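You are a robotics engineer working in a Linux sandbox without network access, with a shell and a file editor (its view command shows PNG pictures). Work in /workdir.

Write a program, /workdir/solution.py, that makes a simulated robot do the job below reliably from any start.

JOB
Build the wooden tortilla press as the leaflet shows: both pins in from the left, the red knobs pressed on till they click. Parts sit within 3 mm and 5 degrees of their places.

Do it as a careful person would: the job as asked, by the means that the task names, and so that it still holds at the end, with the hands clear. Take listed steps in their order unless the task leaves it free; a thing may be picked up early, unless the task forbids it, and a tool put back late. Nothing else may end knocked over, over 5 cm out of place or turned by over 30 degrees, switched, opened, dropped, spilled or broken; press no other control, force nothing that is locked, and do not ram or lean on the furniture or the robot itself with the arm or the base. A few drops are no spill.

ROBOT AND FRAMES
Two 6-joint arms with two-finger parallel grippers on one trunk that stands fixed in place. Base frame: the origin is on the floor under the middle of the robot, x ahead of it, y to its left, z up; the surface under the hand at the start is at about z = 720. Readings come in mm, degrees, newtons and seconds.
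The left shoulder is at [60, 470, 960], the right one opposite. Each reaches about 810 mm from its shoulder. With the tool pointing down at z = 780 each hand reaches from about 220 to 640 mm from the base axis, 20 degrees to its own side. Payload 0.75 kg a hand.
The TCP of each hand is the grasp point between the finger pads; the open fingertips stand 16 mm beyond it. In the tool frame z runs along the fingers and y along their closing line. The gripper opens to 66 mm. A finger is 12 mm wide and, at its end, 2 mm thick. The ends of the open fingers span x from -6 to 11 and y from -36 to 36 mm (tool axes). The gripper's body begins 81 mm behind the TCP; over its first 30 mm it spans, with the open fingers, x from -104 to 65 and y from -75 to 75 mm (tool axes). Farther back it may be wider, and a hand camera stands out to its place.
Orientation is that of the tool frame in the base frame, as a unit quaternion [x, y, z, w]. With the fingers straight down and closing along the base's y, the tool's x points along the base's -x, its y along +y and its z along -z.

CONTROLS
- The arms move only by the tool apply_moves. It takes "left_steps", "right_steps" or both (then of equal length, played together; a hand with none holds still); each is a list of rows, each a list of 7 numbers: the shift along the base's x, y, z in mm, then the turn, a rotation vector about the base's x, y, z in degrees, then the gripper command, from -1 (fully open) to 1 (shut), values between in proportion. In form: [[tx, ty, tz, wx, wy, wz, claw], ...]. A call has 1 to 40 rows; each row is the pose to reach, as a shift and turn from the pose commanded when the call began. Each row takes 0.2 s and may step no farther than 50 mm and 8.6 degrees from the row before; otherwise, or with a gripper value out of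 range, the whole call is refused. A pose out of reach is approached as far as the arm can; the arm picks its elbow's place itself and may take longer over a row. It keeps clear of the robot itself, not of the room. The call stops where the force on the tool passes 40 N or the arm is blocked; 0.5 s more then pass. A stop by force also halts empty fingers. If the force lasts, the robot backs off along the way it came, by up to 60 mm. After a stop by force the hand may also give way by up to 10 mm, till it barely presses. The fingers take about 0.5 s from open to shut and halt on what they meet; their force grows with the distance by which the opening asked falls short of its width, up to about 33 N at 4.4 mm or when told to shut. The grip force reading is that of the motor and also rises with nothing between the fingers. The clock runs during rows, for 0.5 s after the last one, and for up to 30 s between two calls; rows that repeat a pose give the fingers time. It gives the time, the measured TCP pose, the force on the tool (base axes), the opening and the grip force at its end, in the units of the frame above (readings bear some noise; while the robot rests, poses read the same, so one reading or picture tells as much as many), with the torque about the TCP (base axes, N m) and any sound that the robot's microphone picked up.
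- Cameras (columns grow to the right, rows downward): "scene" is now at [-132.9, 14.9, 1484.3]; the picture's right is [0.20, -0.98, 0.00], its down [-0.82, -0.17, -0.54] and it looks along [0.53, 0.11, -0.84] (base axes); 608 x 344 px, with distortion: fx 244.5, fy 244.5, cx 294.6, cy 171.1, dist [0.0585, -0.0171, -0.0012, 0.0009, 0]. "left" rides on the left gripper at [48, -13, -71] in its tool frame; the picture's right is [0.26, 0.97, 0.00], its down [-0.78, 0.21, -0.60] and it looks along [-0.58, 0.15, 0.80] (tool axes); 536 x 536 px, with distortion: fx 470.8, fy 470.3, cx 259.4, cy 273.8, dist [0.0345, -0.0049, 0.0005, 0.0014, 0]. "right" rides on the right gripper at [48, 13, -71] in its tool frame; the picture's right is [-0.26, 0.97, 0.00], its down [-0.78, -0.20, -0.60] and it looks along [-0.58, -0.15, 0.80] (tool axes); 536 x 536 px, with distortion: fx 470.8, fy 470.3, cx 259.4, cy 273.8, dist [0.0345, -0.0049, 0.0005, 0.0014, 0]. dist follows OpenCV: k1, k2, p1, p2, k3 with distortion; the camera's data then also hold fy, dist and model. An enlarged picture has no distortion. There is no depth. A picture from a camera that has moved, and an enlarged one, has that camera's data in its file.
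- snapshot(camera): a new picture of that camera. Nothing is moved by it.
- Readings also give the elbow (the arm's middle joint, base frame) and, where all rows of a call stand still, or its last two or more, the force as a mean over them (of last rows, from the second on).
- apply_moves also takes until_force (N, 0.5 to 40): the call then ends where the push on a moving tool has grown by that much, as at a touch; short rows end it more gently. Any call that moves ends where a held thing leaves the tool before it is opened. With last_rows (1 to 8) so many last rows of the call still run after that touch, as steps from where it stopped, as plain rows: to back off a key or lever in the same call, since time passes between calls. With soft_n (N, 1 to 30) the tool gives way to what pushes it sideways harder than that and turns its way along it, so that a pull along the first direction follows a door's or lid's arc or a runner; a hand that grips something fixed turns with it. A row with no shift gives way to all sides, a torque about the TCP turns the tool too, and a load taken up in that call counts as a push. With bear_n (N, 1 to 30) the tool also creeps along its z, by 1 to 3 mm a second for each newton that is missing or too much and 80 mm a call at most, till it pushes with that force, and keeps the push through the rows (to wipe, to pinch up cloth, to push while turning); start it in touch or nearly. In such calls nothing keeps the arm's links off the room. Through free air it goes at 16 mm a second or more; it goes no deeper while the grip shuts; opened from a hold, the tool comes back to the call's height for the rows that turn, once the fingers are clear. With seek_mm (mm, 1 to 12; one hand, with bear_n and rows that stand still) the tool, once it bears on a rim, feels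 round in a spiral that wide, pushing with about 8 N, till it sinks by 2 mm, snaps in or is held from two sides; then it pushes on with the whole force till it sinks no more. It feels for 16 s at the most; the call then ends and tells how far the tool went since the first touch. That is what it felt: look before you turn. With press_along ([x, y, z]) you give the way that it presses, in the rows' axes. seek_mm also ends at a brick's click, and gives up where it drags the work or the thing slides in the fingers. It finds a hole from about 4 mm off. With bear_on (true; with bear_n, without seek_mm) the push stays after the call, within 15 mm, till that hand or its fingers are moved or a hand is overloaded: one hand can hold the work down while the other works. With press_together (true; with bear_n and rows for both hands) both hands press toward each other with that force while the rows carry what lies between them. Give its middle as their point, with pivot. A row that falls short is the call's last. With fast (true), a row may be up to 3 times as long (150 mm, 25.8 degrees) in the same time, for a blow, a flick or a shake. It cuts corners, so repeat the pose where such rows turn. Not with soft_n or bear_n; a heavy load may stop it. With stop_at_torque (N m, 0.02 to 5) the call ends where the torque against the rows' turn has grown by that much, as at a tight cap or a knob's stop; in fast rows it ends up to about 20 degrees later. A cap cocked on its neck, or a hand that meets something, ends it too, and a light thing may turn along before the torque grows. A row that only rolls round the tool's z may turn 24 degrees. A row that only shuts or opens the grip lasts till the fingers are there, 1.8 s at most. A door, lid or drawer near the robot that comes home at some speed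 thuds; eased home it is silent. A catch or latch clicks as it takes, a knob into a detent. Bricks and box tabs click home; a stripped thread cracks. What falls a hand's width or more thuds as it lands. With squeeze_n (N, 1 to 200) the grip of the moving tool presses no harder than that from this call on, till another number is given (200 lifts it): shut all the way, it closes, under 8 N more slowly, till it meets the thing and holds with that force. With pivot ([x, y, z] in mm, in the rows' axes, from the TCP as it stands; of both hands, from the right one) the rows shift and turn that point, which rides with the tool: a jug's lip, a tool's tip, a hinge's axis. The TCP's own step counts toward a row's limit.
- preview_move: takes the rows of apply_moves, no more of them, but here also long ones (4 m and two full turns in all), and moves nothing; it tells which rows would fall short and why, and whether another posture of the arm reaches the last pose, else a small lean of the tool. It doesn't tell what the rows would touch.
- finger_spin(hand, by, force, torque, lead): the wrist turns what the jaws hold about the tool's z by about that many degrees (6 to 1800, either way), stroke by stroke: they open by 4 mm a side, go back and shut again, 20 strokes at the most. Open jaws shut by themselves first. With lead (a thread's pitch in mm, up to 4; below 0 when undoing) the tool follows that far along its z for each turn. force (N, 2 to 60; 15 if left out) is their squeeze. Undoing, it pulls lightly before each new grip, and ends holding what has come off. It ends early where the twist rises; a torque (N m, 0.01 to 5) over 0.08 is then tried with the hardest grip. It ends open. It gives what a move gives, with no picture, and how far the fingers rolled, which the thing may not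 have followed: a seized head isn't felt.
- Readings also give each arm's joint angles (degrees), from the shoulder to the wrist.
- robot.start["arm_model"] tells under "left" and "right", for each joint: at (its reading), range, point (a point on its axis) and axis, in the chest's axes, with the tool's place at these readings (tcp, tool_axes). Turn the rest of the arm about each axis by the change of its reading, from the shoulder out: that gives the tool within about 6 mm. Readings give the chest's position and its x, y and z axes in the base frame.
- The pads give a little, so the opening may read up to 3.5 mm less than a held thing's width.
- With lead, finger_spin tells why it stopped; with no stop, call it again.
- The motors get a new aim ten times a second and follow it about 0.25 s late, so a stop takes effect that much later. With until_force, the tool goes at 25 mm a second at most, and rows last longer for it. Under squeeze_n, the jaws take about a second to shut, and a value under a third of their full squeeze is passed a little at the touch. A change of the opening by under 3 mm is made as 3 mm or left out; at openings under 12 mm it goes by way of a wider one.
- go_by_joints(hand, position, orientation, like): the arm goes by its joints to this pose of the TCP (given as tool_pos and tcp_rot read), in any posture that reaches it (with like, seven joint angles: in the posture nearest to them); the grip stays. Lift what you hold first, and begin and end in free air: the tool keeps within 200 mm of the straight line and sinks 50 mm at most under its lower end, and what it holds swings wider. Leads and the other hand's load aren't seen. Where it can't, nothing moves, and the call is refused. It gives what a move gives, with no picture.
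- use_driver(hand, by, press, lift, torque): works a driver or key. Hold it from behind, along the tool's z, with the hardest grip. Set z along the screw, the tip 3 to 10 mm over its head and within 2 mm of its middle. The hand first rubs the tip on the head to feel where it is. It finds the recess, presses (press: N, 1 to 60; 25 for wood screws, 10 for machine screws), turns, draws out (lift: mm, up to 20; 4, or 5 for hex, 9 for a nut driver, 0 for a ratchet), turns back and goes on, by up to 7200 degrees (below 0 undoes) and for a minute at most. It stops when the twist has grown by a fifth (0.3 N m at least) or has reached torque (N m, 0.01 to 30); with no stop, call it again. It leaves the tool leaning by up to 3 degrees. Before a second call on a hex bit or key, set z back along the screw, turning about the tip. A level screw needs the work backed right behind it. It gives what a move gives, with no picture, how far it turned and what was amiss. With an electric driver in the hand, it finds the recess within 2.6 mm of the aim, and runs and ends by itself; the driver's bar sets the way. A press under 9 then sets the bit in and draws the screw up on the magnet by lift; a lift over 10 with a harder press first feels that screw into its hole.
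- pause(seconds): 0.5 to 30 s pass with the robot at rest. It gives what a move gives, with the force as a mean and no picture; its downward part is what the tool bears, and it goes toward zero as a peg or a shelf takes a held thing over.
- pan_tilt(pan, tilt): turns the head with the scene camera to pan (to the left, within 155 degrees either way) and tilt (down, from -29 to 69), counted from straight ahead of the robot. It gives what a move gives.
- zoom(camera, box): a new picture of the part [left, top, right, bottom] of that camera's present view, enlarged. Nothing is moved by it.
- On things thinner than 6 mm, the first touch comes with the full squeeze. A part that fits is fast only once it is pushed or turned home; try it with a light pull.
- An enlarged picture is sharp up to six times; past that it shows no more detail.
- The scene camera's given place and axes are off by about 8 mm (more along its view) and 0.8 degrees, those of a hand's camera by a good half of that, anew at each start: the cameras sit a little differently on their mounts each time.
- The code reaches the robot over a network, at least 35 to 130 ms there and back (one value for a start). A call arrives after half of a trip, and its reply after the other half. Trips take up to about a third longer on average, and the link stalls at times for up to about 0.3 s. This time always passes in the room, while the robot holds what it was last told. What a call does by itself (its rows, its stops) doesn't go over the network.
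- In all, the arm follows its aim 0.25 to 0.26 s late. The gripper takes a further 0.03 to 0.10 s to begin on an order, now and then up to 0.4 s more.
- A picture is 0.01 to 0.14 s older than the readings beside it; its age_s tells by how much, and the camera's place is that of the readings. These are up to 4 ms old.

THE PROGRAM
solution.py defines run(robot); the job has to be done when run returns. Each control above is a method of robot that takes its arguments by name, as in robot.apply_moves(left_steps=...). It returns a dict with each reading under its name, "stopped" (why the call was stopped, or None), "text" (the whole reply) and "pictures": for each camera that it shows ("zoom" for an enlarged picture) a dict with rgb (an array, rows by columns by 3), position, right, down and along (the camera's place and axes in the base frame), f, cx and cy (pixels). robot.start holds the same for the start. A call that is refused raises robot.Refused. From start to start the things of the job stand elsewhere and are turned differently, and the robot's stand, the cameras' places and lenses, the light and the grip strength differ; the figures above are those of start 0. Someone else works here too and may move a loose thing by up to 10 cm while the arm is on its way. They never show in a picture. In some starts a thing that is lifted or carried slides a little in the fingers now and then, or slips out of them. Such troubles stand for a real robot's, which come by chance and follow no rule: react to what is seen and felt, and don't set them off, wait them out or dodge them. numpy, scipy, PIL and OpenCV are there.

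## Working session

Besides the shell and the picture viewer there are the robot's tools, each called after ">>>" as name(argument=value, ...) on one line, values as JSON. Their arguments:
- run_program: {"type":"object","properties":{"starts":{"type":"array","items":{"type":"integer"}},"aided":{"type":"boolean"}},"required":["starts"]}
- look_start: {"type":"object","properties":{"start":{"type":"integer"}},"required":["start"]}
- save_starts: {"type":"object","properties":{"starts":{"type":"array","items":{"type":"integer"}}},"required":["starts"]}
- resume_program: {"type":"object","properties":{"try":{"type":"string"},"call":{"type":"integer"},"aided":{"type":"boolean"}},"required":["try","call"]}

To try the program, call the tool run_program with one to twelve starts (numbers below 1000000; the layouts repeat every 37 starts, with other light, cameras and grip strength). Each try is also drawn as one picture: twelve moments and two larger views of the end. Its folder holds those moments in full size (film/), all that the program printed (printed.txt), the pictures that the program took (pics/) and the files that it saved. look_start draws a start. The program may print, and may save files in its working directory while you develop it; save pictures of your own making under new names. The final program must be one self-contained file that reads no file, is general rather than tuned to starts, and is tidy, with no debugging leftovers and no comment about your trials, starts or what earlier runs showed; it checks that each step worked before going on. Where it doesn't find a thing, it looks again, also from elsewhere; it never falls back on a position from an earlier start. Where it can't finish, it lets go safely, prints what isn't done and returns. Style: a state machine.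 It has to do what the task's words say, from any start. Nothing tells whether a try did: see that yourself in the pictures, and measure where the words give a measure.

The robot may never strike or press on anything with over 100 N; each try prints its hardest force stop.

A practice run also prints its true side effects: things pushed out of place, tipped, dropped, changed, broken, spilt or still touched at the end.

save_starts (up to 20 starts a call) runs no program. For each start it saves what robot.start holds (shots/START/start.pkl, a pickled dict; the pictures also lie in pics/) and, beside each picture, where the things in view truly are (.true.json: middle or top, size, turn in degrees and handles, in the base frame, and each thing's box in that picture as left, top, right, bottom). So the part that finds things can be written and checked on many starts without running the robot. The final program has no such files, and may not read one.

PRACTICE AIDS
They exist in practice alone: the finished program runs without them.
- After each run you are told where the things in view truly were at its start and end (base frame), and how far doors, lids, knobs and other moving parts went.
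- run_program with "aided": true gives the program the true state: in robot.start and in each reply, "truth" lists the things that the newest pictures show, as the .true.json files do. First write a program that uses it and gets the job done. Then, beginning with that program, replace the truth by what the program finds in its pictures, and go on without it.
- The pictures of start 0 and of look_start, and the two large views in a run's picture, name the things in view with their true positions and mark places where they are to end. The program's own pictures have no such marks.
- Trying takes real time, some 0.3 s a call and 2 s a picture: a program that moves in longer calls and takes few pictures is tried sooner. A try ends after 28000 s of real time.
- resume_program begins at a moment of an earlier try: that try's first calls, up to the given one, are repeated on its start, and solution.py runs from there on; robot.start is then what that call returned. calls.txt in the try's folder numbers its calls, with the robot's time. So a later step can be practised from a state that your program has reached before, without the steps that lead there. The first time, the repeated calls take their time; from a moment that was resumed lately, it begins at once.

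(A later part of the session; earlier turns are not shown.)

```bash
cd /workdir; cat src/e_robot.py
```

```text
# ------------------------------------------------------------------------------------------------ clearance

MARGINS = {"knuckle": 3, "left": 7, "right": 7, "forearm": 10, "leaflet": 15, "shirt": 10, "platform": 2}


class Cluster:
    """Several posed shapes as one set of points and solids, for measuring clearances. Rough models get a margin."""

    def __init__(self, pieces):
        solids = [np.c_[normals @ T[:3, :3].T, -bounds - MARGINS.get(kind, 0) - normals @ T[:3, :3].T @ T[:3, 3]]
                  for kind, T in pieces for normals, bounds, *_ in SHAPES[kind].solids]
        planes = np.array([np.resize(solid, (max(map(len, solids)), 4)) for solid in solids], np.float32)
        self.normals, self.offsets = planes[..., :3].transpose(1, 0, 2), planes[..., 3].T[..., None]
        self.points = np.vstack([carry(T, SHAPES[kind].skin) for kind, T in pieces]).astype(np.float32)
        self.margins = np.concatenate([np.full(len(SHAPES[kind].skin), MARGINS.get(kind, 0), np.float32) for kind, _ in pieces])
        self.low, self.high = self.points.min(axis=0) - 45, self.points.max(axis=0) + 45

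    def distance(self, other, T):
        points = carry(T, other.points).astype(np.float32)
        close = np.all((points > self.low) & (points < self.high), axis=1)
        if not close.any():
            return 30.0
        points, margins = points[close], other.margins[close]
        middle, half = (points.max(axis=0) + points.min(axis=0)) / 2, np.ptp(points, axis=0) / 2
        near = (self.normals @ middle - np.abs(self.normals) @ half + self.offsets[..., 0]).max(axis=0) < 40
        gaps = (self.normals[:, near] @ points.T + self.offsets[:, near]).max(axis=0) - margins
        return float(gaps.min(initial=30.0))

    def clearance(self, other, T):
        """The gap, up to 30 mm, to another cluster that stands at the pose T."""
        return min(self.distance(other, T), other.distance(self, inv(T)))


# ------------------------------------------------------------------------------------------------ the robot

class Trouble(Exception):
    """A step has gone wrong in a way that a fresh look and another attempt may mend."""


WANDER = spread(0.8, 0.3)
PARK = {name: shifted(pointing(0, 0), (330, 470 * side, 990)) for name, side in SIDES.items()}


def reported_pose(reply, name):
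    T = pose(reply[name + "_tool_pos"])
    T[:3, :3] = Rotation.from_quat(reply[name + "_tcp_rot"]).as_matrix()
    return T


def jaw_poses(gap):
    return [pose(gap / 2 * Y), np.diag([1.0, -1, 1, 1]) @ pose(gap / 2 * Y)]


def hand_pieces(name, gap):
    return [(name, np.eye(4)), *((kind, T) for kind in ("finger", "knuckle") for T in jaw_poses(gap))]


@functools.cache
def empty_hand(name, gap):
    return Cluster(hand_pieces(name, gap))


class Arm:
    """One arm: where it truly is, and the commands that bring its soft, sticky joints to given angles."""

    # For each joint: by how much the command must usually lead it to move it down or up, and its N m for each degree.
    LEAD = np.array([[-0.17, 0.15], [-2.3, -0.2], [-0.65, 0.2], [-0.2, 0.15], [-0.35, 0.15], [-0.15, 0.15]])
    STIFFNESS = np.array([3.25, 3.25, 3.4, 1.2, 1.2, 0.5])

    def __init__(self, name, belief, start):
        self.name, self.side, self.belief = name, SIDES[name], belief
        self.linkage = belief.add(Linkage(self.side), Linkage.SPREAD)
        self.tool = belief.add(Body(name, self.linkage), WANDER)
        mount = inv(reported_pose(start, name)) @ picture_pose(start["pictures"][name])
        self.camera = belief.add(Body(None, self.tool, mount), spread(3.5, 0.35))
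        self.fingers = [belief.add(Body("finger", self.tool)) for _ in range(2)]
        self.knuckles = [belief.add(Body("knuckle", finger)) for finger in self.fingers]
        self.forearm = belief.add(Body("forearm", self.tool))
        self.linkage.q = np.delete(start[name + "_joint angles"], 2)
        self.aim, self.opening, self.held, self.grasp = reported_pose(start, name), WIDE_OPEN, None, None
        self.lead, self.lead_doubt = self.LEAD.copy(), np.zeros((6, 2, 2))
        self.command, self.sense = self.q, np.zeros(6, int)
        self.unsettle(1.0)
        self.read(start)

    @property
    def q(self):
        return self.linkage.q

    @property
    def pose(self):
        return self.tool.pose

    def read(self, reply):
        """Takes in new readings. The part of the error that the joints do not explain changes as the hand travels."""
        angles, reported = np.delete(reply[self.name + "_joint angles"], 2), reported_pose(reply, self.name)
        rounded, weights = forward(self.side, angles), np.array([0.6, 0.6, 0.6, 0.7, 0.7, 0.7])
        miss = np.r_[reported[:3, 3] - rounded[:3, 3], turn_of(reported @ inv(rounded))] * weights
        J = jacobian(self.side, angles, reported[:3, 3]) * weights[:, None]
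        before, self.linkage.q = self.pose, angles + np.linalg.solve(J.T @ J + np.eye(6), J.T @ miss)
        distance, angle = apart(before, self.pose)
        if distance + angle > 0.5:
            self.belief.fade(self.tool, np.exp(-(distance + 3 * angle + 4) / 500), WANDER)
            self.unsettle((distance + 3 * angle) / 400)
        self.gap, self.force = reply[self.name + "_finger_gap"], np.array(reply[self.name + "_contact_force"])
        for finger, T in zip(self.fingers, jaw_poses(self.gap)):
            finger.local = T
        frames, _, tool = links(self.side, self.q)
        self.forearm.local = inv(tool) @ frames[3]

    def pose_at(self, q):
        return self.linkage.solve(q)[0] @ self.tool.local

    def joints_for(self, T, like=None, rounds=3):
        """The readings at which the tool truly has the pose T, or None."""
        error = inv(forward(self.side, self.q)) @ self.pose
        for turn in range(rounds):
            q = inverse(self.side, T @ inv(error), like)
            if q is None:
                return None
            if turn < rounds - 1:
                error = inv(forward(self.side, q)) @ self.pose_at(q)
        return q if np.all((q > JOINT_LOW + 2) & (q < JOINT_HIGH - 2)) else None

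    def strain(self, T):
        """How awkward a tool pose is: near full stretch, near a straight wrist or near a joint's limit."""
        q = self.joints_for(T, rounds=2) if T[2, 2] < 0 and wrist_reach(self.side, T) < 615 else None
        if q is None or q[2] < 31 or q[4] < 14:
            return np.inf
        margins = np.minimum(q - JOINT_LOW, JOINT_HIGH - q)
        if margins.min() < 4.5:
            return np.inf
        return np.sum(np.clip([(66 - q[2]) / 15, (40 - q[4]) / 15, *(25 - margins) / 12], 0, None) ** 2) + (q[3] / 120) ** 2 + (q[5] / 150) ** 2

    def hand(self):
        """The gripper with its load, in the tool's axes."""
        load = [(self.held.kind, self.held.local)] if self.held else []
        return Cluster(hand_pieces(self.name, max(self.gap, self.opening)) + load)

    def line(self, *poses, step=12.0):
        """Joint angles, one set a row, along straight lines through the poses."""
        path, here = [self.q], self.pose
        for T in poses:
            distance, angle = apart(here, T)
            count = int(max(distance / step, angle * 4 / step)) + 1
            for k in range(1, count + 1):
                path.append(self.joints_for(blend(here, T, k / count), path[-1]))
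                if path[-1] is None:
                    raise Trouble(f"the {self.name} arm cannot reach along its line")
            here = T
        return path[1:]

    def swing(self, start, goal, step=32.0):
        """Joint angles, one set a row, of an even swing that starts and ends gently."""
        probes = [forward(self.side, start + share * (goal - start)) for share in np.linspace(0, 1, 7)]
        pace = max(max(distance / step, angle * 5 / step) for distance, angle in map(apart, probes, probes[1:]))
        count = int(7.5 * pace) + 1
        shares = np.arange(1, count + 1) / count
        return [start + (share - np.sin(2 * np.pi * share) / (9 * np.pi)) * (goal - start) for share in shares]

    def correction(self, T, nose, slack):
        """A short path that brings `nose`, a point in the tool's axes, to its place at the pose T.

        The wrist's joints move in jerks, so they stay where they are unless they are off by more than `slack`.
        """
        goal = self.joints_for(T, self.q)
        if goal is None:
            raise Trouble(f"a pose is out of the {self.name} arm's reach")
        goal[3:] = np.where(np.abs(goal - self.q)[3:] > slack, goal[3:], self.q[3:])
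        for _ in range(2):
            point = carry(self.pose_at(goal), nose)
            J = jacobian(self.side, goal, point)[:3, :3]
            goal[:3] += np.linalg.solve(J, carry(T, nose) - point)
        goal[:3] = np.where(np.abs(goal - self.q)[:3] * length(J.T) > 0.3, goal[:3], self.q[:3])
        count = int(apart(self.pose, self.pose_at(goal))[0] / 4) + 1
        return [self.q + (goal - self.q) * (k + 1) / count for k in range(count)]

    def circling(self, nose, way, radius):
        """A path that takes the nose round its present place, across `way`, in a spiral that widens and narrows again."""
        steer = np.linalg.inv(jacobian(self.side, self.q, carry(self.pose, nose))[:3, :3])
        across = unit(np.cross(way, X if abs(way[0]) < 0.7 else Y))
        return [self.q + np.r_[steer @ carry(pose(turn=way * 36 * k), across) * radius * min(k / 14, 1, (30 - k) / 5), 0, 0, 0]
                for k in range(1, 31)]

    def commands(self, path, nose=FINGERTIP, force=0 * Z):
        """The commanded poses for a path along which the nose exerts a force.

        A joint that moves is led by its friction, after its slack is taken up.
        """
        commands, last, self.sense = [], self.q, np.zeros(6, int)
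        torques = force @ jacobian(self.side, self.q, carry(self.pose, nose))[:3] / DEGREE / 1000
        middle, half = self.lead.mean(axis=1) + torques / self.STIFFNESS, (self.lead[:, 1] - self.lead[:, 0]) / 2
        for q in path:
            self.sense = np.where(np.abs(q - last) > 0.005, np.sign(q - last), self.sense).astype(int)
            if not commands:
                commands.append(last + middle + 0.8 * self.sense * half)
            commands.append(q + middle + self.sense * half)
            last = q
        self.command = commands[-1]
        return [forward(self.side, np.clip(q, JOINT_LOW, JOINT_HIGH)) for q in commands]

    def unsettle(self, share):
        """The joints' leads change with the posture and the load."""
        self.lead_doubt += np.array([0.06, 0.6, 0.4, 0.08, 0.15, 0.05])[:, None, None] ** 2 * min(share, 1) * [[1, 0.5], [0.5, 1]]

    def learn(self):
        """After a move in free air, each joint that moved has stopped where its lead just fails to move it on."""
        for joint in np.flatnonzero(self.sense):
            way, doubt = int(self.sense[joint] > 0), self.lead_doubt[joint]
            gain = doubt[way] / (doubt[way, way] + (0.08, 0.12, 0.14, 0.25, 0.25, 0.25)[joint] ** 2)
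            self.lead[joint] += gain * np.clip(self.command[joint] - self.q[joint] - self.lead[joint, way], -1.5, 1.5)
            self.lead[joint].sort()
            doubt -= np.outer(gain, doubt[way])
        self.lead = np.clip(self.lead, self.LEAD - 1.8, self.LEAD + 1.8)
        self.unsettle(0.01)

    def rows(self, poses):
        claw = float(np.clip(1 - 2 * self.opening / WIDE_OPEN, -1, 1))
        rows = [[*map(float, T[:3, 3] - self.aim[:3, 3]), *map(float, turn_of(T @ inv(self.aim))), claw] for T in poses]
        self.aim = poses[-1]
        return rows


class Rig:
    """The robot with its belief about the room: moving, looking, and keeping the two in step."""

    def __init__(self, robot):
        self.robot, self.belief = robot, Belief()
        self.room = Body()
        self.eye = self.belief.add(Body(None, self.room), spread(8, 0.6))
        self.platform = self.belief.add(Body("platform", self.room))
        self.arms = [Arm(name, self.belief, robot.start) for name in SIDES]
        self.left, self.right = self.arms
        self.lenses = {name: {key: picture[key] for key in ("f", "cx", "cy", "dist")} | {"size": picture["rgb"].shape[1::-1]}
                       for name, picture in robot.start["pictures"].items()}
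        self.heard = ""

    def call(self, name, **arguments):
        reply = getattr(self.robot, name)(**arguments)
        if "left_tool_pos" in reply:
            for arm in self.arms:
                arm.read(reply)
        self.heard += reply["text"]
        return reply

    def anchor(self, arm):
        """Makes the commanded pose a known one: the present reading."""
        arm.aim, arm.sense = forward(arm.side, arm.q), np.zeros(6, int)
        try:
            self.call("go_by_joints", hand=arm.name, position=arm.aim[:3, 3].tolist(), like=np.insert(arm.q, 2, 0).tolist(),
                      orientation=Rotation.from_matrix(arm.aim[:3, :3]).as_quat().tolist())
        except self.robot.Refused:
            pass  # A call that was stopped leaves the command at the reading anyway.

    def send(self, plans):
        """Plays commanded poses, a list for each arm, in rows that keep to the limits. False if they were cut short."""
        count = max(map(len, plans.values()))
        rows, last = {arm: [] for arm in plans}, {arm: arm.aim for arm in plans}
        for k in range(count):
            goal = {arm: poses[min(k, len(poses) - 1)] for arm, poses in plans.items()}
            parts = 1 + int(max(max(distance / 48, angle / 8.3) for distance, angle in (apart(last[arm], goal[arm]) for arm in plans)))
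            for arm in plans:
                rows[arm] += [blend(last[arm], goal[arm], (part + 1) / parts) for part in range(parts)]
            last = goal
        for first in range(0, max(map(len, rows.values())), 40):
            reply = self.call("apply_moves", **{arm.name + "_steps": arm.rows(rows[arm][first:first + 40]) for arm in plans})
            if reply["stopped"] or "out of reach" in reply["text"]:
                for arm in plans:
                    self.anchor(arm)
                return False
        return True

    def move(self, paths, pushes=None):
        """Moves arms along their paths of joint angles. `pushes` gives nose and force for those that are in touch."""
        pushes = pushes or {}
        done = self.send({arm: (poses := arm.commands(path, *pushes.get(arm, ()))) + poses[-1:] for arm, path in paths.items()})
        for arm in paths:
            if done and arm not in pushes:
                arm.learn()
        return done

    def grip(self, arm, opening):
        """Opens or shuts the jaws while the arm holds still."""
        arm.opening = opening
        self.move({arm: [arm.q] * 2})

    def follow(self, arm, *poses, step=12.0):
        """Moves the tool through free air along straight lines."""
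        if not self.move({arm: arm.line(*poses, step=step)}):
            raise Trouble(f"the {arm.name} hand met something")

    def settle(self, arm, T, nose=FINGERTIP, tolerance=1.0, way=0 * Z, free=True):
        """Brings a point of the tool to its place at the pose T; errors along `way` count less. If not free, it may be in touch."""
        if apart(arm.pose, T)[0] > 12:
            self.follow(arm, T)
        for turn in range(9 if free else 3):
            miss, slack = carry(T, nose) - carry(arm.pose, nose), (0.3 + 0.3 * tolerance) * (1 + turn / 3)
            path = arm.correction(T, nose, slack)
            if length(miss - 0.7 * (miss @ way) * way) < tolerance * (1 + turn / 8) and np.all(path[-1][3:] == arm.q[3:]):
                break
            if not self.move({arm: path}, None if free else {arm: ()}):
                raise Trouble(f"the {arm.name} hand met something")

    def press(self, goals, first, most, tolerance=0.8):
        """Brings noses to their places against resistance; `goals` gives each arm's pose, nose and way.

        The force added rises from `first` to `most` newtons as needed. Gives the distance that is still lacking.
        """
        forces = dict.fromkeys(goals, first)
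        while True:
            done = self.move({arm: arm.correction(T, nose, 1.5) for arm, (T, nose, _) in goals.items()},
                             {arm: (nose, forces[arm] * way) for arm, (_, nose, way) in goals.items()})
            lacking = {arm: (carry(T, nose) - carry(arm.pose, nose)) @ way for arm, (T, nose, way) in goals.items()}
            behind = [arm for arm in goals if lacking[arm] > tolerance]
            if not done or not behind or any(forces[arm] >= most for arm in behind):
                return max(lacking.values())
            for arm in behind:
                forces[arm] = min(most, forces[arm] + np.clip(0.8 * lacking[arm], 1, 4))

    def other(self, arm):
        return self.right if arm is self.left else self.left

    def clutter(self, without, more=(), but=None):
        """The solids, less one and less all that ride on the bodies `without`, and further pairs of kind and pose."""
        return Cluster([*((body.kind, body.pose) for body in self.belief.solids([but]) if not any(map(body.rides_on, without))), *more])

    def route(self, arm, goal):
        """A path to the joint angles `goal` that stays clear of everything, over higher ground if need be."""
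        hand, clutter, ends, best = arm.hand(), self.clutter([arm.tool]), (arm.q, goal), (-np.inf, None)
        poses = [arm.pose_at(q) for q in ends]
        room = [clutter.clearance(hand, T) for T in poses]
        for lifts in ((0, 0), (40, 0), (0, 40), (40, 40), (90, 40), (40, 90), (90, 90), (160, 160), (240, 240)):
            stops = [ends[0], *(self.raised(arm, q, T, lift) for q, T, lift in zip(ends, poses, lifts) if lift), ends[1]]
            path = [q for a, b in zip(stops, stops[1:]) for q in arm.swing(a, b)]
            spare = np.inf
            for a, b in zip([arm.q] + path, path):
                for T in (arm.pose_at((a + b) / 2), arm.pose_at(b)):
                    need = min(20, *(gap + 0.15 * apart(T, end)[0] - 1 for gap, end in zip(room, poses)))
                    spare = min(spare, clutter.clearance(hand, T) - need)
                if spare < min(best[0], 0):
                    break
            if spare >= 0:
                return path
            best = max(best, (spare, path), key=lambda option: option[0])
        if best[0] < -15:
            raise Trouble(f"the {arm.name} hand has no clear way")
        return best[1]

    @staticmethod
    def raised(arm, q, T, lift):
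        """The joint angles for a pose higher up, drawn toward the shoulder as far as the reach demands."""
        inward = unit((shoulder(arm.side) - T[:3, 3]) * (1, 1, 0))
        for back in range(0, 200, 10):
            above = shifted(T, lift * Z + back * inward)
            if wrist_reach(arm.side, above) < 590 and (joints := arm.joints_for(above, q, 2)) is not None:
                return joints
        return q

    def travel(self, arm, T):
        """Takes the tool to a pose by a clear route."""
        goal = arm.joints_for(T)
        if goal is None:
            raise Trouble(f"a pose is out of the {arm.name} arm's reach")
        if not self.move({arm: self.route(arm, goal)}):
            raise Trouble(f"the {arm.name} hand met something on its way")

    def park(self, arm):
        if apart(arm.pose, PARK[arm.name])[0] > 40:
            self.travel(arm, PARK[arm.name])

    def turn_head(self, pan, tilt):
        self.call("pan_tilt", pan=pan, tilt=tilt)
        picture = self.call("zoom", camera="scene", box=[0, 0, *self.lenses["scene"]["size"]])["pictures"]["zoom"]
        self.belief.put(self.eye, self.room, picture_pose(picture), spread(8, 0.6))

    def shoot(self, arm=None, at=None, width=np.inf):
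        """A view of an arm's camera, or of the head's, enlarged till it is about `width` mm high round a point."""
        name, camera = (arm.name, arm.camera) if arm else ("scene", self.eye)
        lens = self.lenses[name]
        size = np.array(lens["size"], float)
        box, middle = size, size / 2
        if at is not None:
            local = carry(inv(camera.pose), at)
            box = size * np.clip(width * lens["f"] / local[2] / size[1], 1 / 6, 1)
            slope = local[:2] / local[2]
            middle = slope * (1 + lens["dist"][0] * slope @ slope) * lens["f"] + (lens["cx"], lens["cy"])
            middle = np.clip(middle, box / 2, size - box / 2)
        reply = self.call("zoom", camera=name, box=np.r_[middle - box / 2, middle + box / 2].round(1).tolist())
        view = View(reply["pictures"]["zoom"], camera)
        view.pose = camera.pose
        return view

    def look(self, views, bodies):
        """Updates the belief with the views, and gives the share of its edges that each body showed, with all that ride on it.

        Bodies that are not where they should be are left out of the update; those out of sight are not listed.
        """
        saved, shares = self.belief.save(), {}
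        bodies = [body for body in bodies if body.known]
        for _ in range(3):
            found = self.belief.fit(views, bodies) if bodies else {}
            for body in bodies:
                counts = np.array([result for (_, other), result in found.items() if other.rides_on(body)]).reshape(-1, 2)
                if counts[:, 0].sum() >= 15:
                    shares[body] = float(np.average(counts[:, 1], weights=counts[:, 0]))
            missing = [body for body in bodies if shares.get(body, 1) < 0.25]
            if not missing:
                break
            bodies = [body for body in bodies if body not in missing]
            self.belief.restore(saved)
        return shares

    def fit_camera_mount(self, arm, view):
        """Finds how the camera sits on the hand, from the open fingers in its view."""
        search, shifts = Search(self.belief, [view], self.belief.bodies, 1.5), grid((-13.5,) * 3, (13.5,) * 3, 1.5)
        merit = sum(search.rate("finger", finger.pose, shifts)[0] for finger in arm.fingers) - (length(shifts) / 40) ** 2
        saved = self.belief.save()
        arm.camera.local = shifted(arm.camera.local, -shifts[merit.argmax()] @ arm.pose[:3, :3])
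        found = self.belief.fit([view], arm.fingers, rough=False)
        if len(found) == 2 and min(share for _, share in found.values()) > 0.5:
            return True
        self.belief.restore(saved)
        return False

    def vantage(self, arm, at, sight, distance, keep_off=()):
        """A free and easy tool pose from which the camera has a point in the clear part of its view, about along `sight`.

        `keep_off` lists further pairs of kind and pose to stay clear of.
        """
        axis, options = unit(np.array([0, -0.15, 1])), []
        for heading, lean, roll in itertools.product(range(0, 360, 30), (10, 25, 40), range(0, 360, 30)):
            rotation = pointing(heading, lean, roll)
            camera = rotation @ arm.camera.local
            miss = np.arccos(np.clip(camera[:3, :3] @ axis @ unit(np.array(sight, float)), -1, 1)) / DEGREE
            if miss < 40:
                T = shifted(rotation, at - carry(camera, axis * distance))
                options.append((arm.strain(T) + (miss / 12) ** 2 + apart(T, arm.pose)[1] / 90, T))
        hand, clutter = arm.hand(), self.clutter([arm.tool], keep_off)
        for cost, T in sorted(options, key=lambda option: option[0]):
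            if cost < np.inf and clutter.clearance(hand, T) > 22:
                return T
        return None
```

```bash
cd /workdir; cat src/f_bench.py src/g_grasps.py
```

```text
# ------------------------------------------------------------------------------------------------ the things on the table

def turns_about(axis, count):
    return [pose(turn=axis * 360 * k / count) for k in range(count)]


# The rotations that leave a part looking the same, and the directions in a part that can point up when it rests.
SYMMETRIES = {"block": turns_about(Z, 2), "post": turns_about(Z, 2), "lid": [pose()], "lever": turns_about(X, 2), "base": [pose()],
              "bar": [A @ B for A in turns_about(Z, 2) for B in turns_about(X, 2)], "pin": turns_about(Y, 24), "knob": turns_about(Y, 24)}
UPWARD = {"block": [Z, X, Y, -Z], "post": [Z, X, Y, -Z], "lid": [Z], "lever": [Z, Y], "bar": [Z, Y], "base": [Z],
          "pin": [unit(Z + Y / 14), -Y], "knob": [Z, Y, -Y]}


def resting_poses(kind, up, step):
    """A part at rest on z = 0 with its middle over the origin, in all headings that look different."""
    shape, axis = SHAPES[kind], np.cross(up, Z)
    T = pose(turn=(unit(axis) if axis.any() else X) * np.arccos(up[2]) / DEGREE)
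    T[:3, 3] = -np.r_[carry(T, shape.middle)[:2], carry(T, shape.skin)[:, 2].min()]
    period = 360 / sum(np.allclose(carry(S, up), up) for S in SYMMETRIES[kind])
    return [pose(turn=heading * Z) @ T for heading in np.linspace(0, period, int(np.ceil(period / step)), endpoint=False)]


def mismatch(kind, A, B):
    """The distance between the middles of a part at two poses, and the least angle between them."""
    middle = SHAPES[kind].middle
    angles = [np.arccos(np.clip((np.trace((inv(A) @ B @ S)[:3, :3]) - 1) / 2, -1, 1)) for S in SYMMETRIES[kind]]
    if kind in ("pin", "knob"):
        angles = [np.arccos(np.clip(A[:3, 1] @ B[:3, 1], -1, 1))]
    return length(carry(A, middle) - carry(B, middle)), min(angles) / DEGREE


def resting_base(along):
    """The pose of the base, in the board's axes, when its middle is drawn out to `along`.

    It rides on the near brackets with its far edge on the board, and then tips till its near edge is on the table.
    """
    if along > -1.2:
        return pose((along, 0, BASE_THICKNESS))
    tilts = -(BRACKET_HEIGHT + BOARD_THICKNESS) / max(-11 - along, 134), BRACKET_HEIGHT / max(241 + along, 129)
    tilt = np.interp(along, (-145, -112), tilts)
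    return pose((along, 0, BRACKET_HEIGHT - (along + 126) * tilt), tilt / DEGREE * Y) @ pose(BASE_THICKNESS * Z)


class Bench:
    """The board, the base and the loose parts, and the search for them."""

    def __init__(self, rig):
        self.belief = belief = rig.belief
        self.rig, self.room = rig, rig.room
        self.board = belief.add(Body("board", rig.room, pose((560, 0, TABLE_Z + BOARD_THICKNESS))), spread((45, 45, 3), (0.2, 0.2, 2)))
        self.base = belief.add(Body("base", self.board, pose(BASE_THICKNESS * Z)), spread((0.8, 0.8, 0.1), (0.05, 0.05, 0.4)))
        self.scenery = [belief.add(Body(kind, self.board)) for kind in ("leaflet", "shirt")]
        self.parts = [belief.add(Body(kind, self.board), spread(1, 1)) for kind, places in STOCK.items() for _ in places or [None]]
        for part in self.parts:
            part.known = False

    @property
    def things(self):
        return [body for body in (self.board, self.base, *self.parts) if body.known]

    @property
    def base_ends(self):
        """The middles of the base's near and far lower edge, in the board's axes."""
        return carry(self.base.local, [(-120, 0, -BASE_THICKNESS), (120, 0, -BASE_THICKNESS)])

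    @property
    def along(self):
        return self.base_ends[:, 0].mean()

    def floors(self, spots):
        """The points over these spots on which a thing could rest."""
        origins, depth = np.c_[spots, np.full(len(spots), TABLE_Z + 200)], np.full(len(spots), 205.0)
        for body in self.things:
            if body.root is self.room:
                back = inv(body.pose)
                depth = np.minimum(depth, SHAPES[body.kind].cast(carry(back, origins), -back[:3, 2]))
        return origins - np.outer(depth, Z)

    def guesses(self, kind, search, centre, radius):
        """Poses in which a part could rest near a point, the most likely first."""
        step, found = 1.6 * search.coarse, []
        spots = self.floors(grid(centre[:2] - radius, centre[:2] + radius, step))
        inner = list(PATCHES[kind].values())[0].mean(axis=0)
        for up in UPWARD[kind]:
            poses = resting_poses(kind, up, step / SHAPES[kind].size / DEGREE)
            for T in poses:
                if T is poses[0] or length(inner - SHAPES[kind].middle) > 12:
                    shifts = spots[search.tinted(kind, spots + carry(T, inner))]
                if len(shifts):
                    merit = search.rate(kind, T, shifts)[0]
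                    found += [(merit[i], shifted(T, shifts[i])) for i in np.argsort(-merit)[:4]]
        return [T for merit, T in sorted(found, key=lambda guess: -guess[0]) if merit > 0.05]

    def overlaps(self, body, T):
        shape = SHAPES[body.kind]
        core = carry(T, (shape.skin + shape.middle) / 2)
        return any(SHAPES[other.kind].gap(carry(inv(other.pose), core)) < 0 for other in self.things if other not in (self.board, body))

    def choose(self, body, views, guesses, parent, least):
        """Tries guesses (pose, deviations, their frame) and keeps the best one whose merit for each view is at least `least`."""
        belief, judge = self.belief, Search(self.belief, views, [body], 1.2)
        saved, best = belief.save(), (0.0, None)
        for T, deviations, frame in guesses:
            belief.put(body, parent, T, deviations, frame)
            counts = np.array(list(belief.fit(views, [body]).values())).reshape(-1, 2)
            merit, seen = (value[0] for value in judge.rate(body.kind, body.pose, np.zeros((1, 3))))
            merit += (counts[:, 0] @ counts[:, 1] / max(counts[:, 0].sum(), 1) - 0.6) * seen
            if merit > max(best[0], least * seen) and seen > 0.3 and not self.overlaps(body, body.pose):
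                best = (merit, belief.save())
            belief.restore(saved)
        belief.restore(best[1] or saved)
        for view in views:
            view.pose = view.camera.pose
        return best[1] is not None

    def find_in_stock(self, part, views):
        places = [self.board.pose @ pose(place) for place in STOCK[part.kind]]
        guesses = [(T, spread((0.8, 0.8, 0.3), (0.6, 0.6, 1.5)), T) for T in places if not self.overlaps(part, T)]
        return bool(guesses) and self.choose(part, views, guesses, self.board, 0.45)

    def find(self, part, views, centre, radius):
        """Searches the views for a part that is not known at present, and tells whether it was found."""
        shape = SHAPES[part.kind]
        coarse, tilt, guesses = max(3.0, shape.size / 14), 4 if part.kind == "bar" else 1.5, []
        for T in self.guesses(part.kind, Search(self.belief, views, (), coarse), centre, radius):
            new = all(distance > 3 * coarse or angle > 25 for distance, angle in (mismatch(part.kind, T, other) for other, _, _ in guesses))
            if new and not self.overlaps(part, T):
                guesses.append((T, spread((coarse, coarse, 0.6 * tilt), (tilt, tilt, 6)), pose(carry(T, shape.middle))))
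            if len(guesses) == 7:
                break
        return self.choose(part, views, guesses, self.board, 0.4)

    def base_guesses(self, views):
        """Poses for the base along the whole track on which it is drawn out, the most likely first."""
        search = Search(self.belief, views, [body for body in self.things if body.rides_on(self.base)], 5.0)
        asides, guesses = grid((0, -36, 0), (0, 36, 0), 6), []
        for along, yaw in itertools.product(range(-240, 1, 6), range(-12, 13, 3)):
            T = self.board.pose @ resting_base(along) @ pose(turn=yaw * Z)
            merit = search.rate("base", T, asides)[0]
            guesses.append((merit.max(), shifted(T, asides[merit.argmax()])))
        return [T for _, T in sorted(guesses, key=lambda guess: -guess[0])]

    def fit_base(self, views, guesses, least):
        """Fits the base from guesses (pose, deviations). Gives the shares of the best fit if it shows enough of its edges."""
        saved, best = self.belief.save(), (least, None, None)
        for T, deviations in guesses:
            self.belief.put(self.base, self.board, T, deviations)
            shares = self.rig.look(views, self.things)
            if shares.get(self.base, 0) > best[0]:
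                best = (shares[self.base] + 0.03, shares, self.belief.save())
            self.belief.restore(saved)
        self.belief.restore(best[2] or saved)
        return best[1]

    def find_base(self, views):
        """Searches the views for the base, first near where it was. Gives the shares of the fit."""
        near = [(self.base.pose, scale * spread((1, 1.3, 0.3), (0.4, 0.3, 0.5))) for scale in (0.5, 3, 8)]
        shares = (self.fit_base(views, near, 0.6)
                  or self.fit_base(views, [(T, spread((4, 4, 2), (1, 2.5, 2))) for T in self.base_guesses(views)[:4]], 0.72))
        if not shares:
            raise Trouble("the base is not to be seen")
        return shares

    def find_in_hand(self, arm, views):
        """Searches the views for a part that has slid or swung in the fingers."""
        part, pads = arm.held, arm.pose @ pose(8 * Z)
        guesses = [(pads @ pose(slide * Z, swing * Y) @ inv(pads) @ part.pose, spread((4, 0.5, 4), (1, 7, 1)), pads)
                   for slide in (0, 10) for swing in (0, 16, -16, 34, -34)]
        return self.choose(part, views, guesses, arm.tool, 0.3)


# ------------------------------------------------------------------------------------------------ planning grasps

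# Where a part can be pinched: the closing axis, the width, the point between the pads, and how poor a hold that is.
GRIPS = {"block": [(X, 32, (0, 0, 28), 0), (Y, 22, (0, 0, 28), 0.5), (Z, 58, (0, 0, 15), 3)],
         "post": [(X, 32, (0, 0, 52), 0), (Y, 30, (0, 0, 48), 0.3)],
         "lid": [(Y, 40, (-11, 0, 29), 0)],
         "bar": [(Y, 32, (0, 0, 0), 0), (Y, 32, (22, 0, 0), 1.5), (Z, 14, (0, 0, 0), 1)],
         "lever": [(Y, 24, (0, 0, 0), 0), (Z, 24, (0, 0, 0), 1)],
         "pin": [(X, 22, (0, 8, 0), 0), (X, 10, (0, -25, 0), 2)],
         "knob": [(X, 22, (0, -10, 0), 0), (Y, 19, (0, -9.5, 0), 2)]}
# A loose part may be met a little askew, so that the jaws turn it as they shut: the tool's turn, and its cost.
SKEWS = [(0 * Z, 0), *((sign * turn, cost) for turn, cost in ((15 * Z, 2.5), (30 * Z, 6), (10 * X, 4)) for sign in (1, -1))]
LIFTS = [40 * Z, 18 * Z]


class Grasp:
    """The tool's pose in a part's axes, the width between the pads, and how poor a hold it is."""

    def __init__(self, T, width, cost=0.0, family=None):
        self.pose, self.width, self.cost, self.family = T, width, cost, family


@functools.cache
def grasps(kind):
    found, seen = [], set()
    for (across, width, point, cost), sign, angle in itertools.product(GRIPS[kind], (1, -1), range(0, 360, 15)):
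        T, along = pose(point), carry(pose(turn=angle * across), np.roll(across, 1))
        T[:3, :3] = np.c_[np.cross(sign * across, along), sign * across, along]
        family = min(tuple((S @ T).round(2).ravel()) for S in SYMMETRIES[kind])
        if family not in seen:
            seen.add(family)
            found += [Grasp(T @ pose(depth * Z - FINGERTIP), width, cost + (11 - depth) / 5, family) for depth in (11, 8, 5.5, 3.5, 1.5)]
    return found


def standoff(kind, T):
    """How far the tool, at the pose T in a part's axes, has to draw back for the fingers to be well clear of the part."""
    points = carry(inv(T), SHAPES[kind].skin)
    return max(35.0, FINGERTIP[2] + 12 - points[np.abs(points[:, 0] - FINGERTIP[0]) < 20, 2].min(initial=0))


class Stance(NamedTuple):
    """An arm at a part: the part's pose, the tool's pose, and how wide the jaws can open there."""
    cost: float
    arm: Arm
    grasp: Grasp
    part: np.ndarray
    tool: np.ndarray
    opening: float

    @property
    def price(self):
        return self.cost + self.grasp.cost


class Planner:
    """Finds grasps that suit a part both where it lies and where it has to go."""

    def __init__(self, rig, bench, part):
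        self.bench, self.part, self.kind = bench, part, part.kind
        self.clutter = rig.clutter([part, *(arm.tool for arm in rig.arms)])
        self.itself = Cluster([(part.kind, np.eye(4))])

    @staticmethod
    def effort(arm, T, offsets):
        lean = np.arccos(np.clip(-T[2, 2], -1, 1)) / DEGREE
        if lean > 72 or (strain := arm.strain(T)) == np.inf:
            return np.inf
        return (strain + arm.strain(shifted(T, offsets[0]))) / 2 + (lean / 50) ** 2

    def stance(self, arm, grasp, T, offsets, skews=SKEWS[:1], least=1.8):
        """The best way to have the part at the pose T, or at one that looks the same, and to carry it by the offsets."""
        options, best = [], None
        for S, (turn, penalty) in itertools.product(SYMMETRIES[self.kind], skews):
            askew = grasp.pose @ pose(10 * Z, turn) @ pose(-10 * Z)
            options.append((penalty + self.effort(arm, T @ S @ askew, offsets), T @ S, askew))
        for cost, part, askew in sorted(options, key=lambda option: option[0])[:8]:
            tool, back = part @ askew, standoff(self.kind, askew)
            if cost >= (best.cost if best else np.inf) or arm.strain(tool @ pose(-back * Z)) == np.inf:
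                continue
            for play in (14, 8) if np.allclose(askew, grasp.pose) else (30, 20):
                opening = min(grasp.width + play, WIDE_OPEN)
                opened, shut = empty_hand(arm.name, opening), empty_hand(arm.name, grasp.width)
                checks = [(self.clutter, opened, tool), (self.itself, opened, askew),
                          *((self.clutter, opened, tool @ pose(-share * back * Z)) for share in (0.4, 1)),
                          *((self.clutter, shut, shifted(tool, offset)) for offset in (0 * Z, *offsets))]
                room = 30.0
                for cluster, hand, where in checks:
                    room = min(room, cluster.clearance(hand, where)) if room >= least else room
                total = cost + 0.6 * max(6 - room, 0) + 2 * max(2 - room, 0)
                if room >= least and total < (best.cost if best else np.inf):
                    best = Stance(total, arm, grasp, part, tool, opening)
        return best

    def stances(self, arms, T, offsets, skews=SKEWS[:1], least=1.8):
        found = (self.stance(arm, grasp, T, offsets, skews, least) for arm in arms for grasp in grasps(self.kind))
        return {(stance.arm, stance.grasp): stance for stance in found if stance}

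    @staticmethod
    def blindness(stance, nose, way):
        """How badly the hand's camera sees the part's nose go in."""
        camera = stance.tool @ stance.arm.camera.local
        sight = unit(carry(stance.part, nose) - camera[:3, 3])
        return 2 * max(abs(sight @ way) - 0.6, 0) + 4 * (sight @ camera[:3, 2] < 0.87)

    def direct(self, picks, places, nose, way):
        """The cost and the stance at the pick of the best grasp that serves at both ends."""
        options = [(pick.price + places[key].cost + self.blindness(places[key], nose, way), pick)
                   for key, pick in picks.items() if key in places]
        return min(options, key=lambda option: option[0], default=(np.inf, None))

    def rests(self):
        """Poses in which the part could wait for another grasp, in an empty cradle or on the table, and how poor each is."""
        board, rolls = self.bench.board, self.kind in ("pin", "knob")
        for T in (board.pose @ pose(place) for place in STOCK[self.kind] if rolls):
            if not self.bench.overlaps(self.part, T):
                yield T, 0.0
        for (x, y), up in itertools.product(((350, 190), (350, -190), (340, 330), (340, -330)), UPWARD[self.kind]):
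            for T in resting_poses(self.kind, up, 30):
                penalty = carry(T, SHAPES[self.kind].middle)[2] / 20 + (4 if rolls and up[2] else 0)
                T = shifted(T, (x, y + board.at[1], board.at[2] - BOARD_THICKNESS))
                if self.clutter.clearance(self.itself, shifted(T, 12 * Z)) > 10:
                    yield T, penalty

    def staged(self, picks, places):
        """The best way by a rest on the table: its cost, the stance at the pick and the stance at the rest."""
        def families(stances):
            found = {}
            for stance in sorted(stances, key=lambda stance: stance.price):
                found.setdefault((stance.arm, stance.grasp.family), []).append(stance)
            return list(found.values())[:24]

        def legs(groups, T):
            variants = [T @ S for S in SYMMETRIES[self.kind][::max(1, len(SYMMETRIES[self.kind]) // 8)]]
            efforts = [min(self.effort(group[0].arm, V @ group[0].grasp.pose, LIFTS) for V in variants) for group in groups]
            return sorted(((group[0].price + effort, group) for group, effort in zip(groups, efforts)), key=lambda leg: leg[0])

        def checked(options, T):
            for stance in (stance for cost, group in options[:8] if cost < np.inf for stance in group):
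                if rest := self.stance(stance.arm, stance.grasp, T, LIFTS):
                    return stance.price + rest.cost, stance, rest
            return np.inf, None, None

        picks, places, best = families(picks), families(places), (np.inf, None, None)
        options = []
        for T, penalty in self.rests():
            if picks and (first := legs(picks, T))[0][0] < np.inf:
                second = legs(places, T)
                options.append((penalty + first[0][0] + (second[0][0] if places else 0), penalty, T, first, second))
        for least, penalty, T, first, second in sorted(options, key=lambda option: option[0]):
            if least >= best[0]:
                break
            cost, pick, rest = checked(first, T)
            cost += penalty + (checked(second, T)[0] if places else 0)
            best = min(best, (cost, pick, rest), key=lambda option: option[0])
        return best


def touching(rig, arm, body, point, way, ahead=0 * X, keep_off=()):
    """A tool pose in which the shut fingers touch a body near a point, ready to push along `way` and to go on by `ahead`."""
    hand, target = empty_hand(arm.name, 0), Cluster([(body.kind, body.pose)])
    clutter, options, best = rig.clutter([arm.tool for arm in rig.arms], keep_off, body), [], (np.inf, None)
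    for heading, lean, roll in itertools.product(range(0, 360, 15), (10, 14, 18, 24, 32, 45, 58), range(0, 360, 15)):
        rotation = pointing(heading, lean, roll)
        T = shifted(rotation, point - carry(rotation, FINGERTIP))
        if (square := rotation[:3, 2] @ way) > -0.13 and (strain := arm.strain(T)) < np.inf:
            options.append(((strain + arm.strain(shifted(T, ahead))) / 2 + 4 * (1 - square), T))
    for cost, T in sorted(options, key=lambda option: option[0]):
        if cost >= best[0]:
            break
        back = 0.0
        while back < 15 and (gap := target.clearance(hand, shifted(T, -back * way))) < -0.2:
            back -= gap
        T = shifted(T, -back * way)
        room = clutter.clearance(hand, T)
        if back < 15 and room > 0.5 and clutter.clearance(hand, shifted(T, -6 * way)) > -1:
            best = min(best, (cost + back / 4 + 0.6 * max(8 - room, 0), T), key=lambda option: option[0])
    if best[1] is None:
        raise Trouble(f"the {arm.name} fingers cannot get at the {body.kind}")
    return best[1]
```

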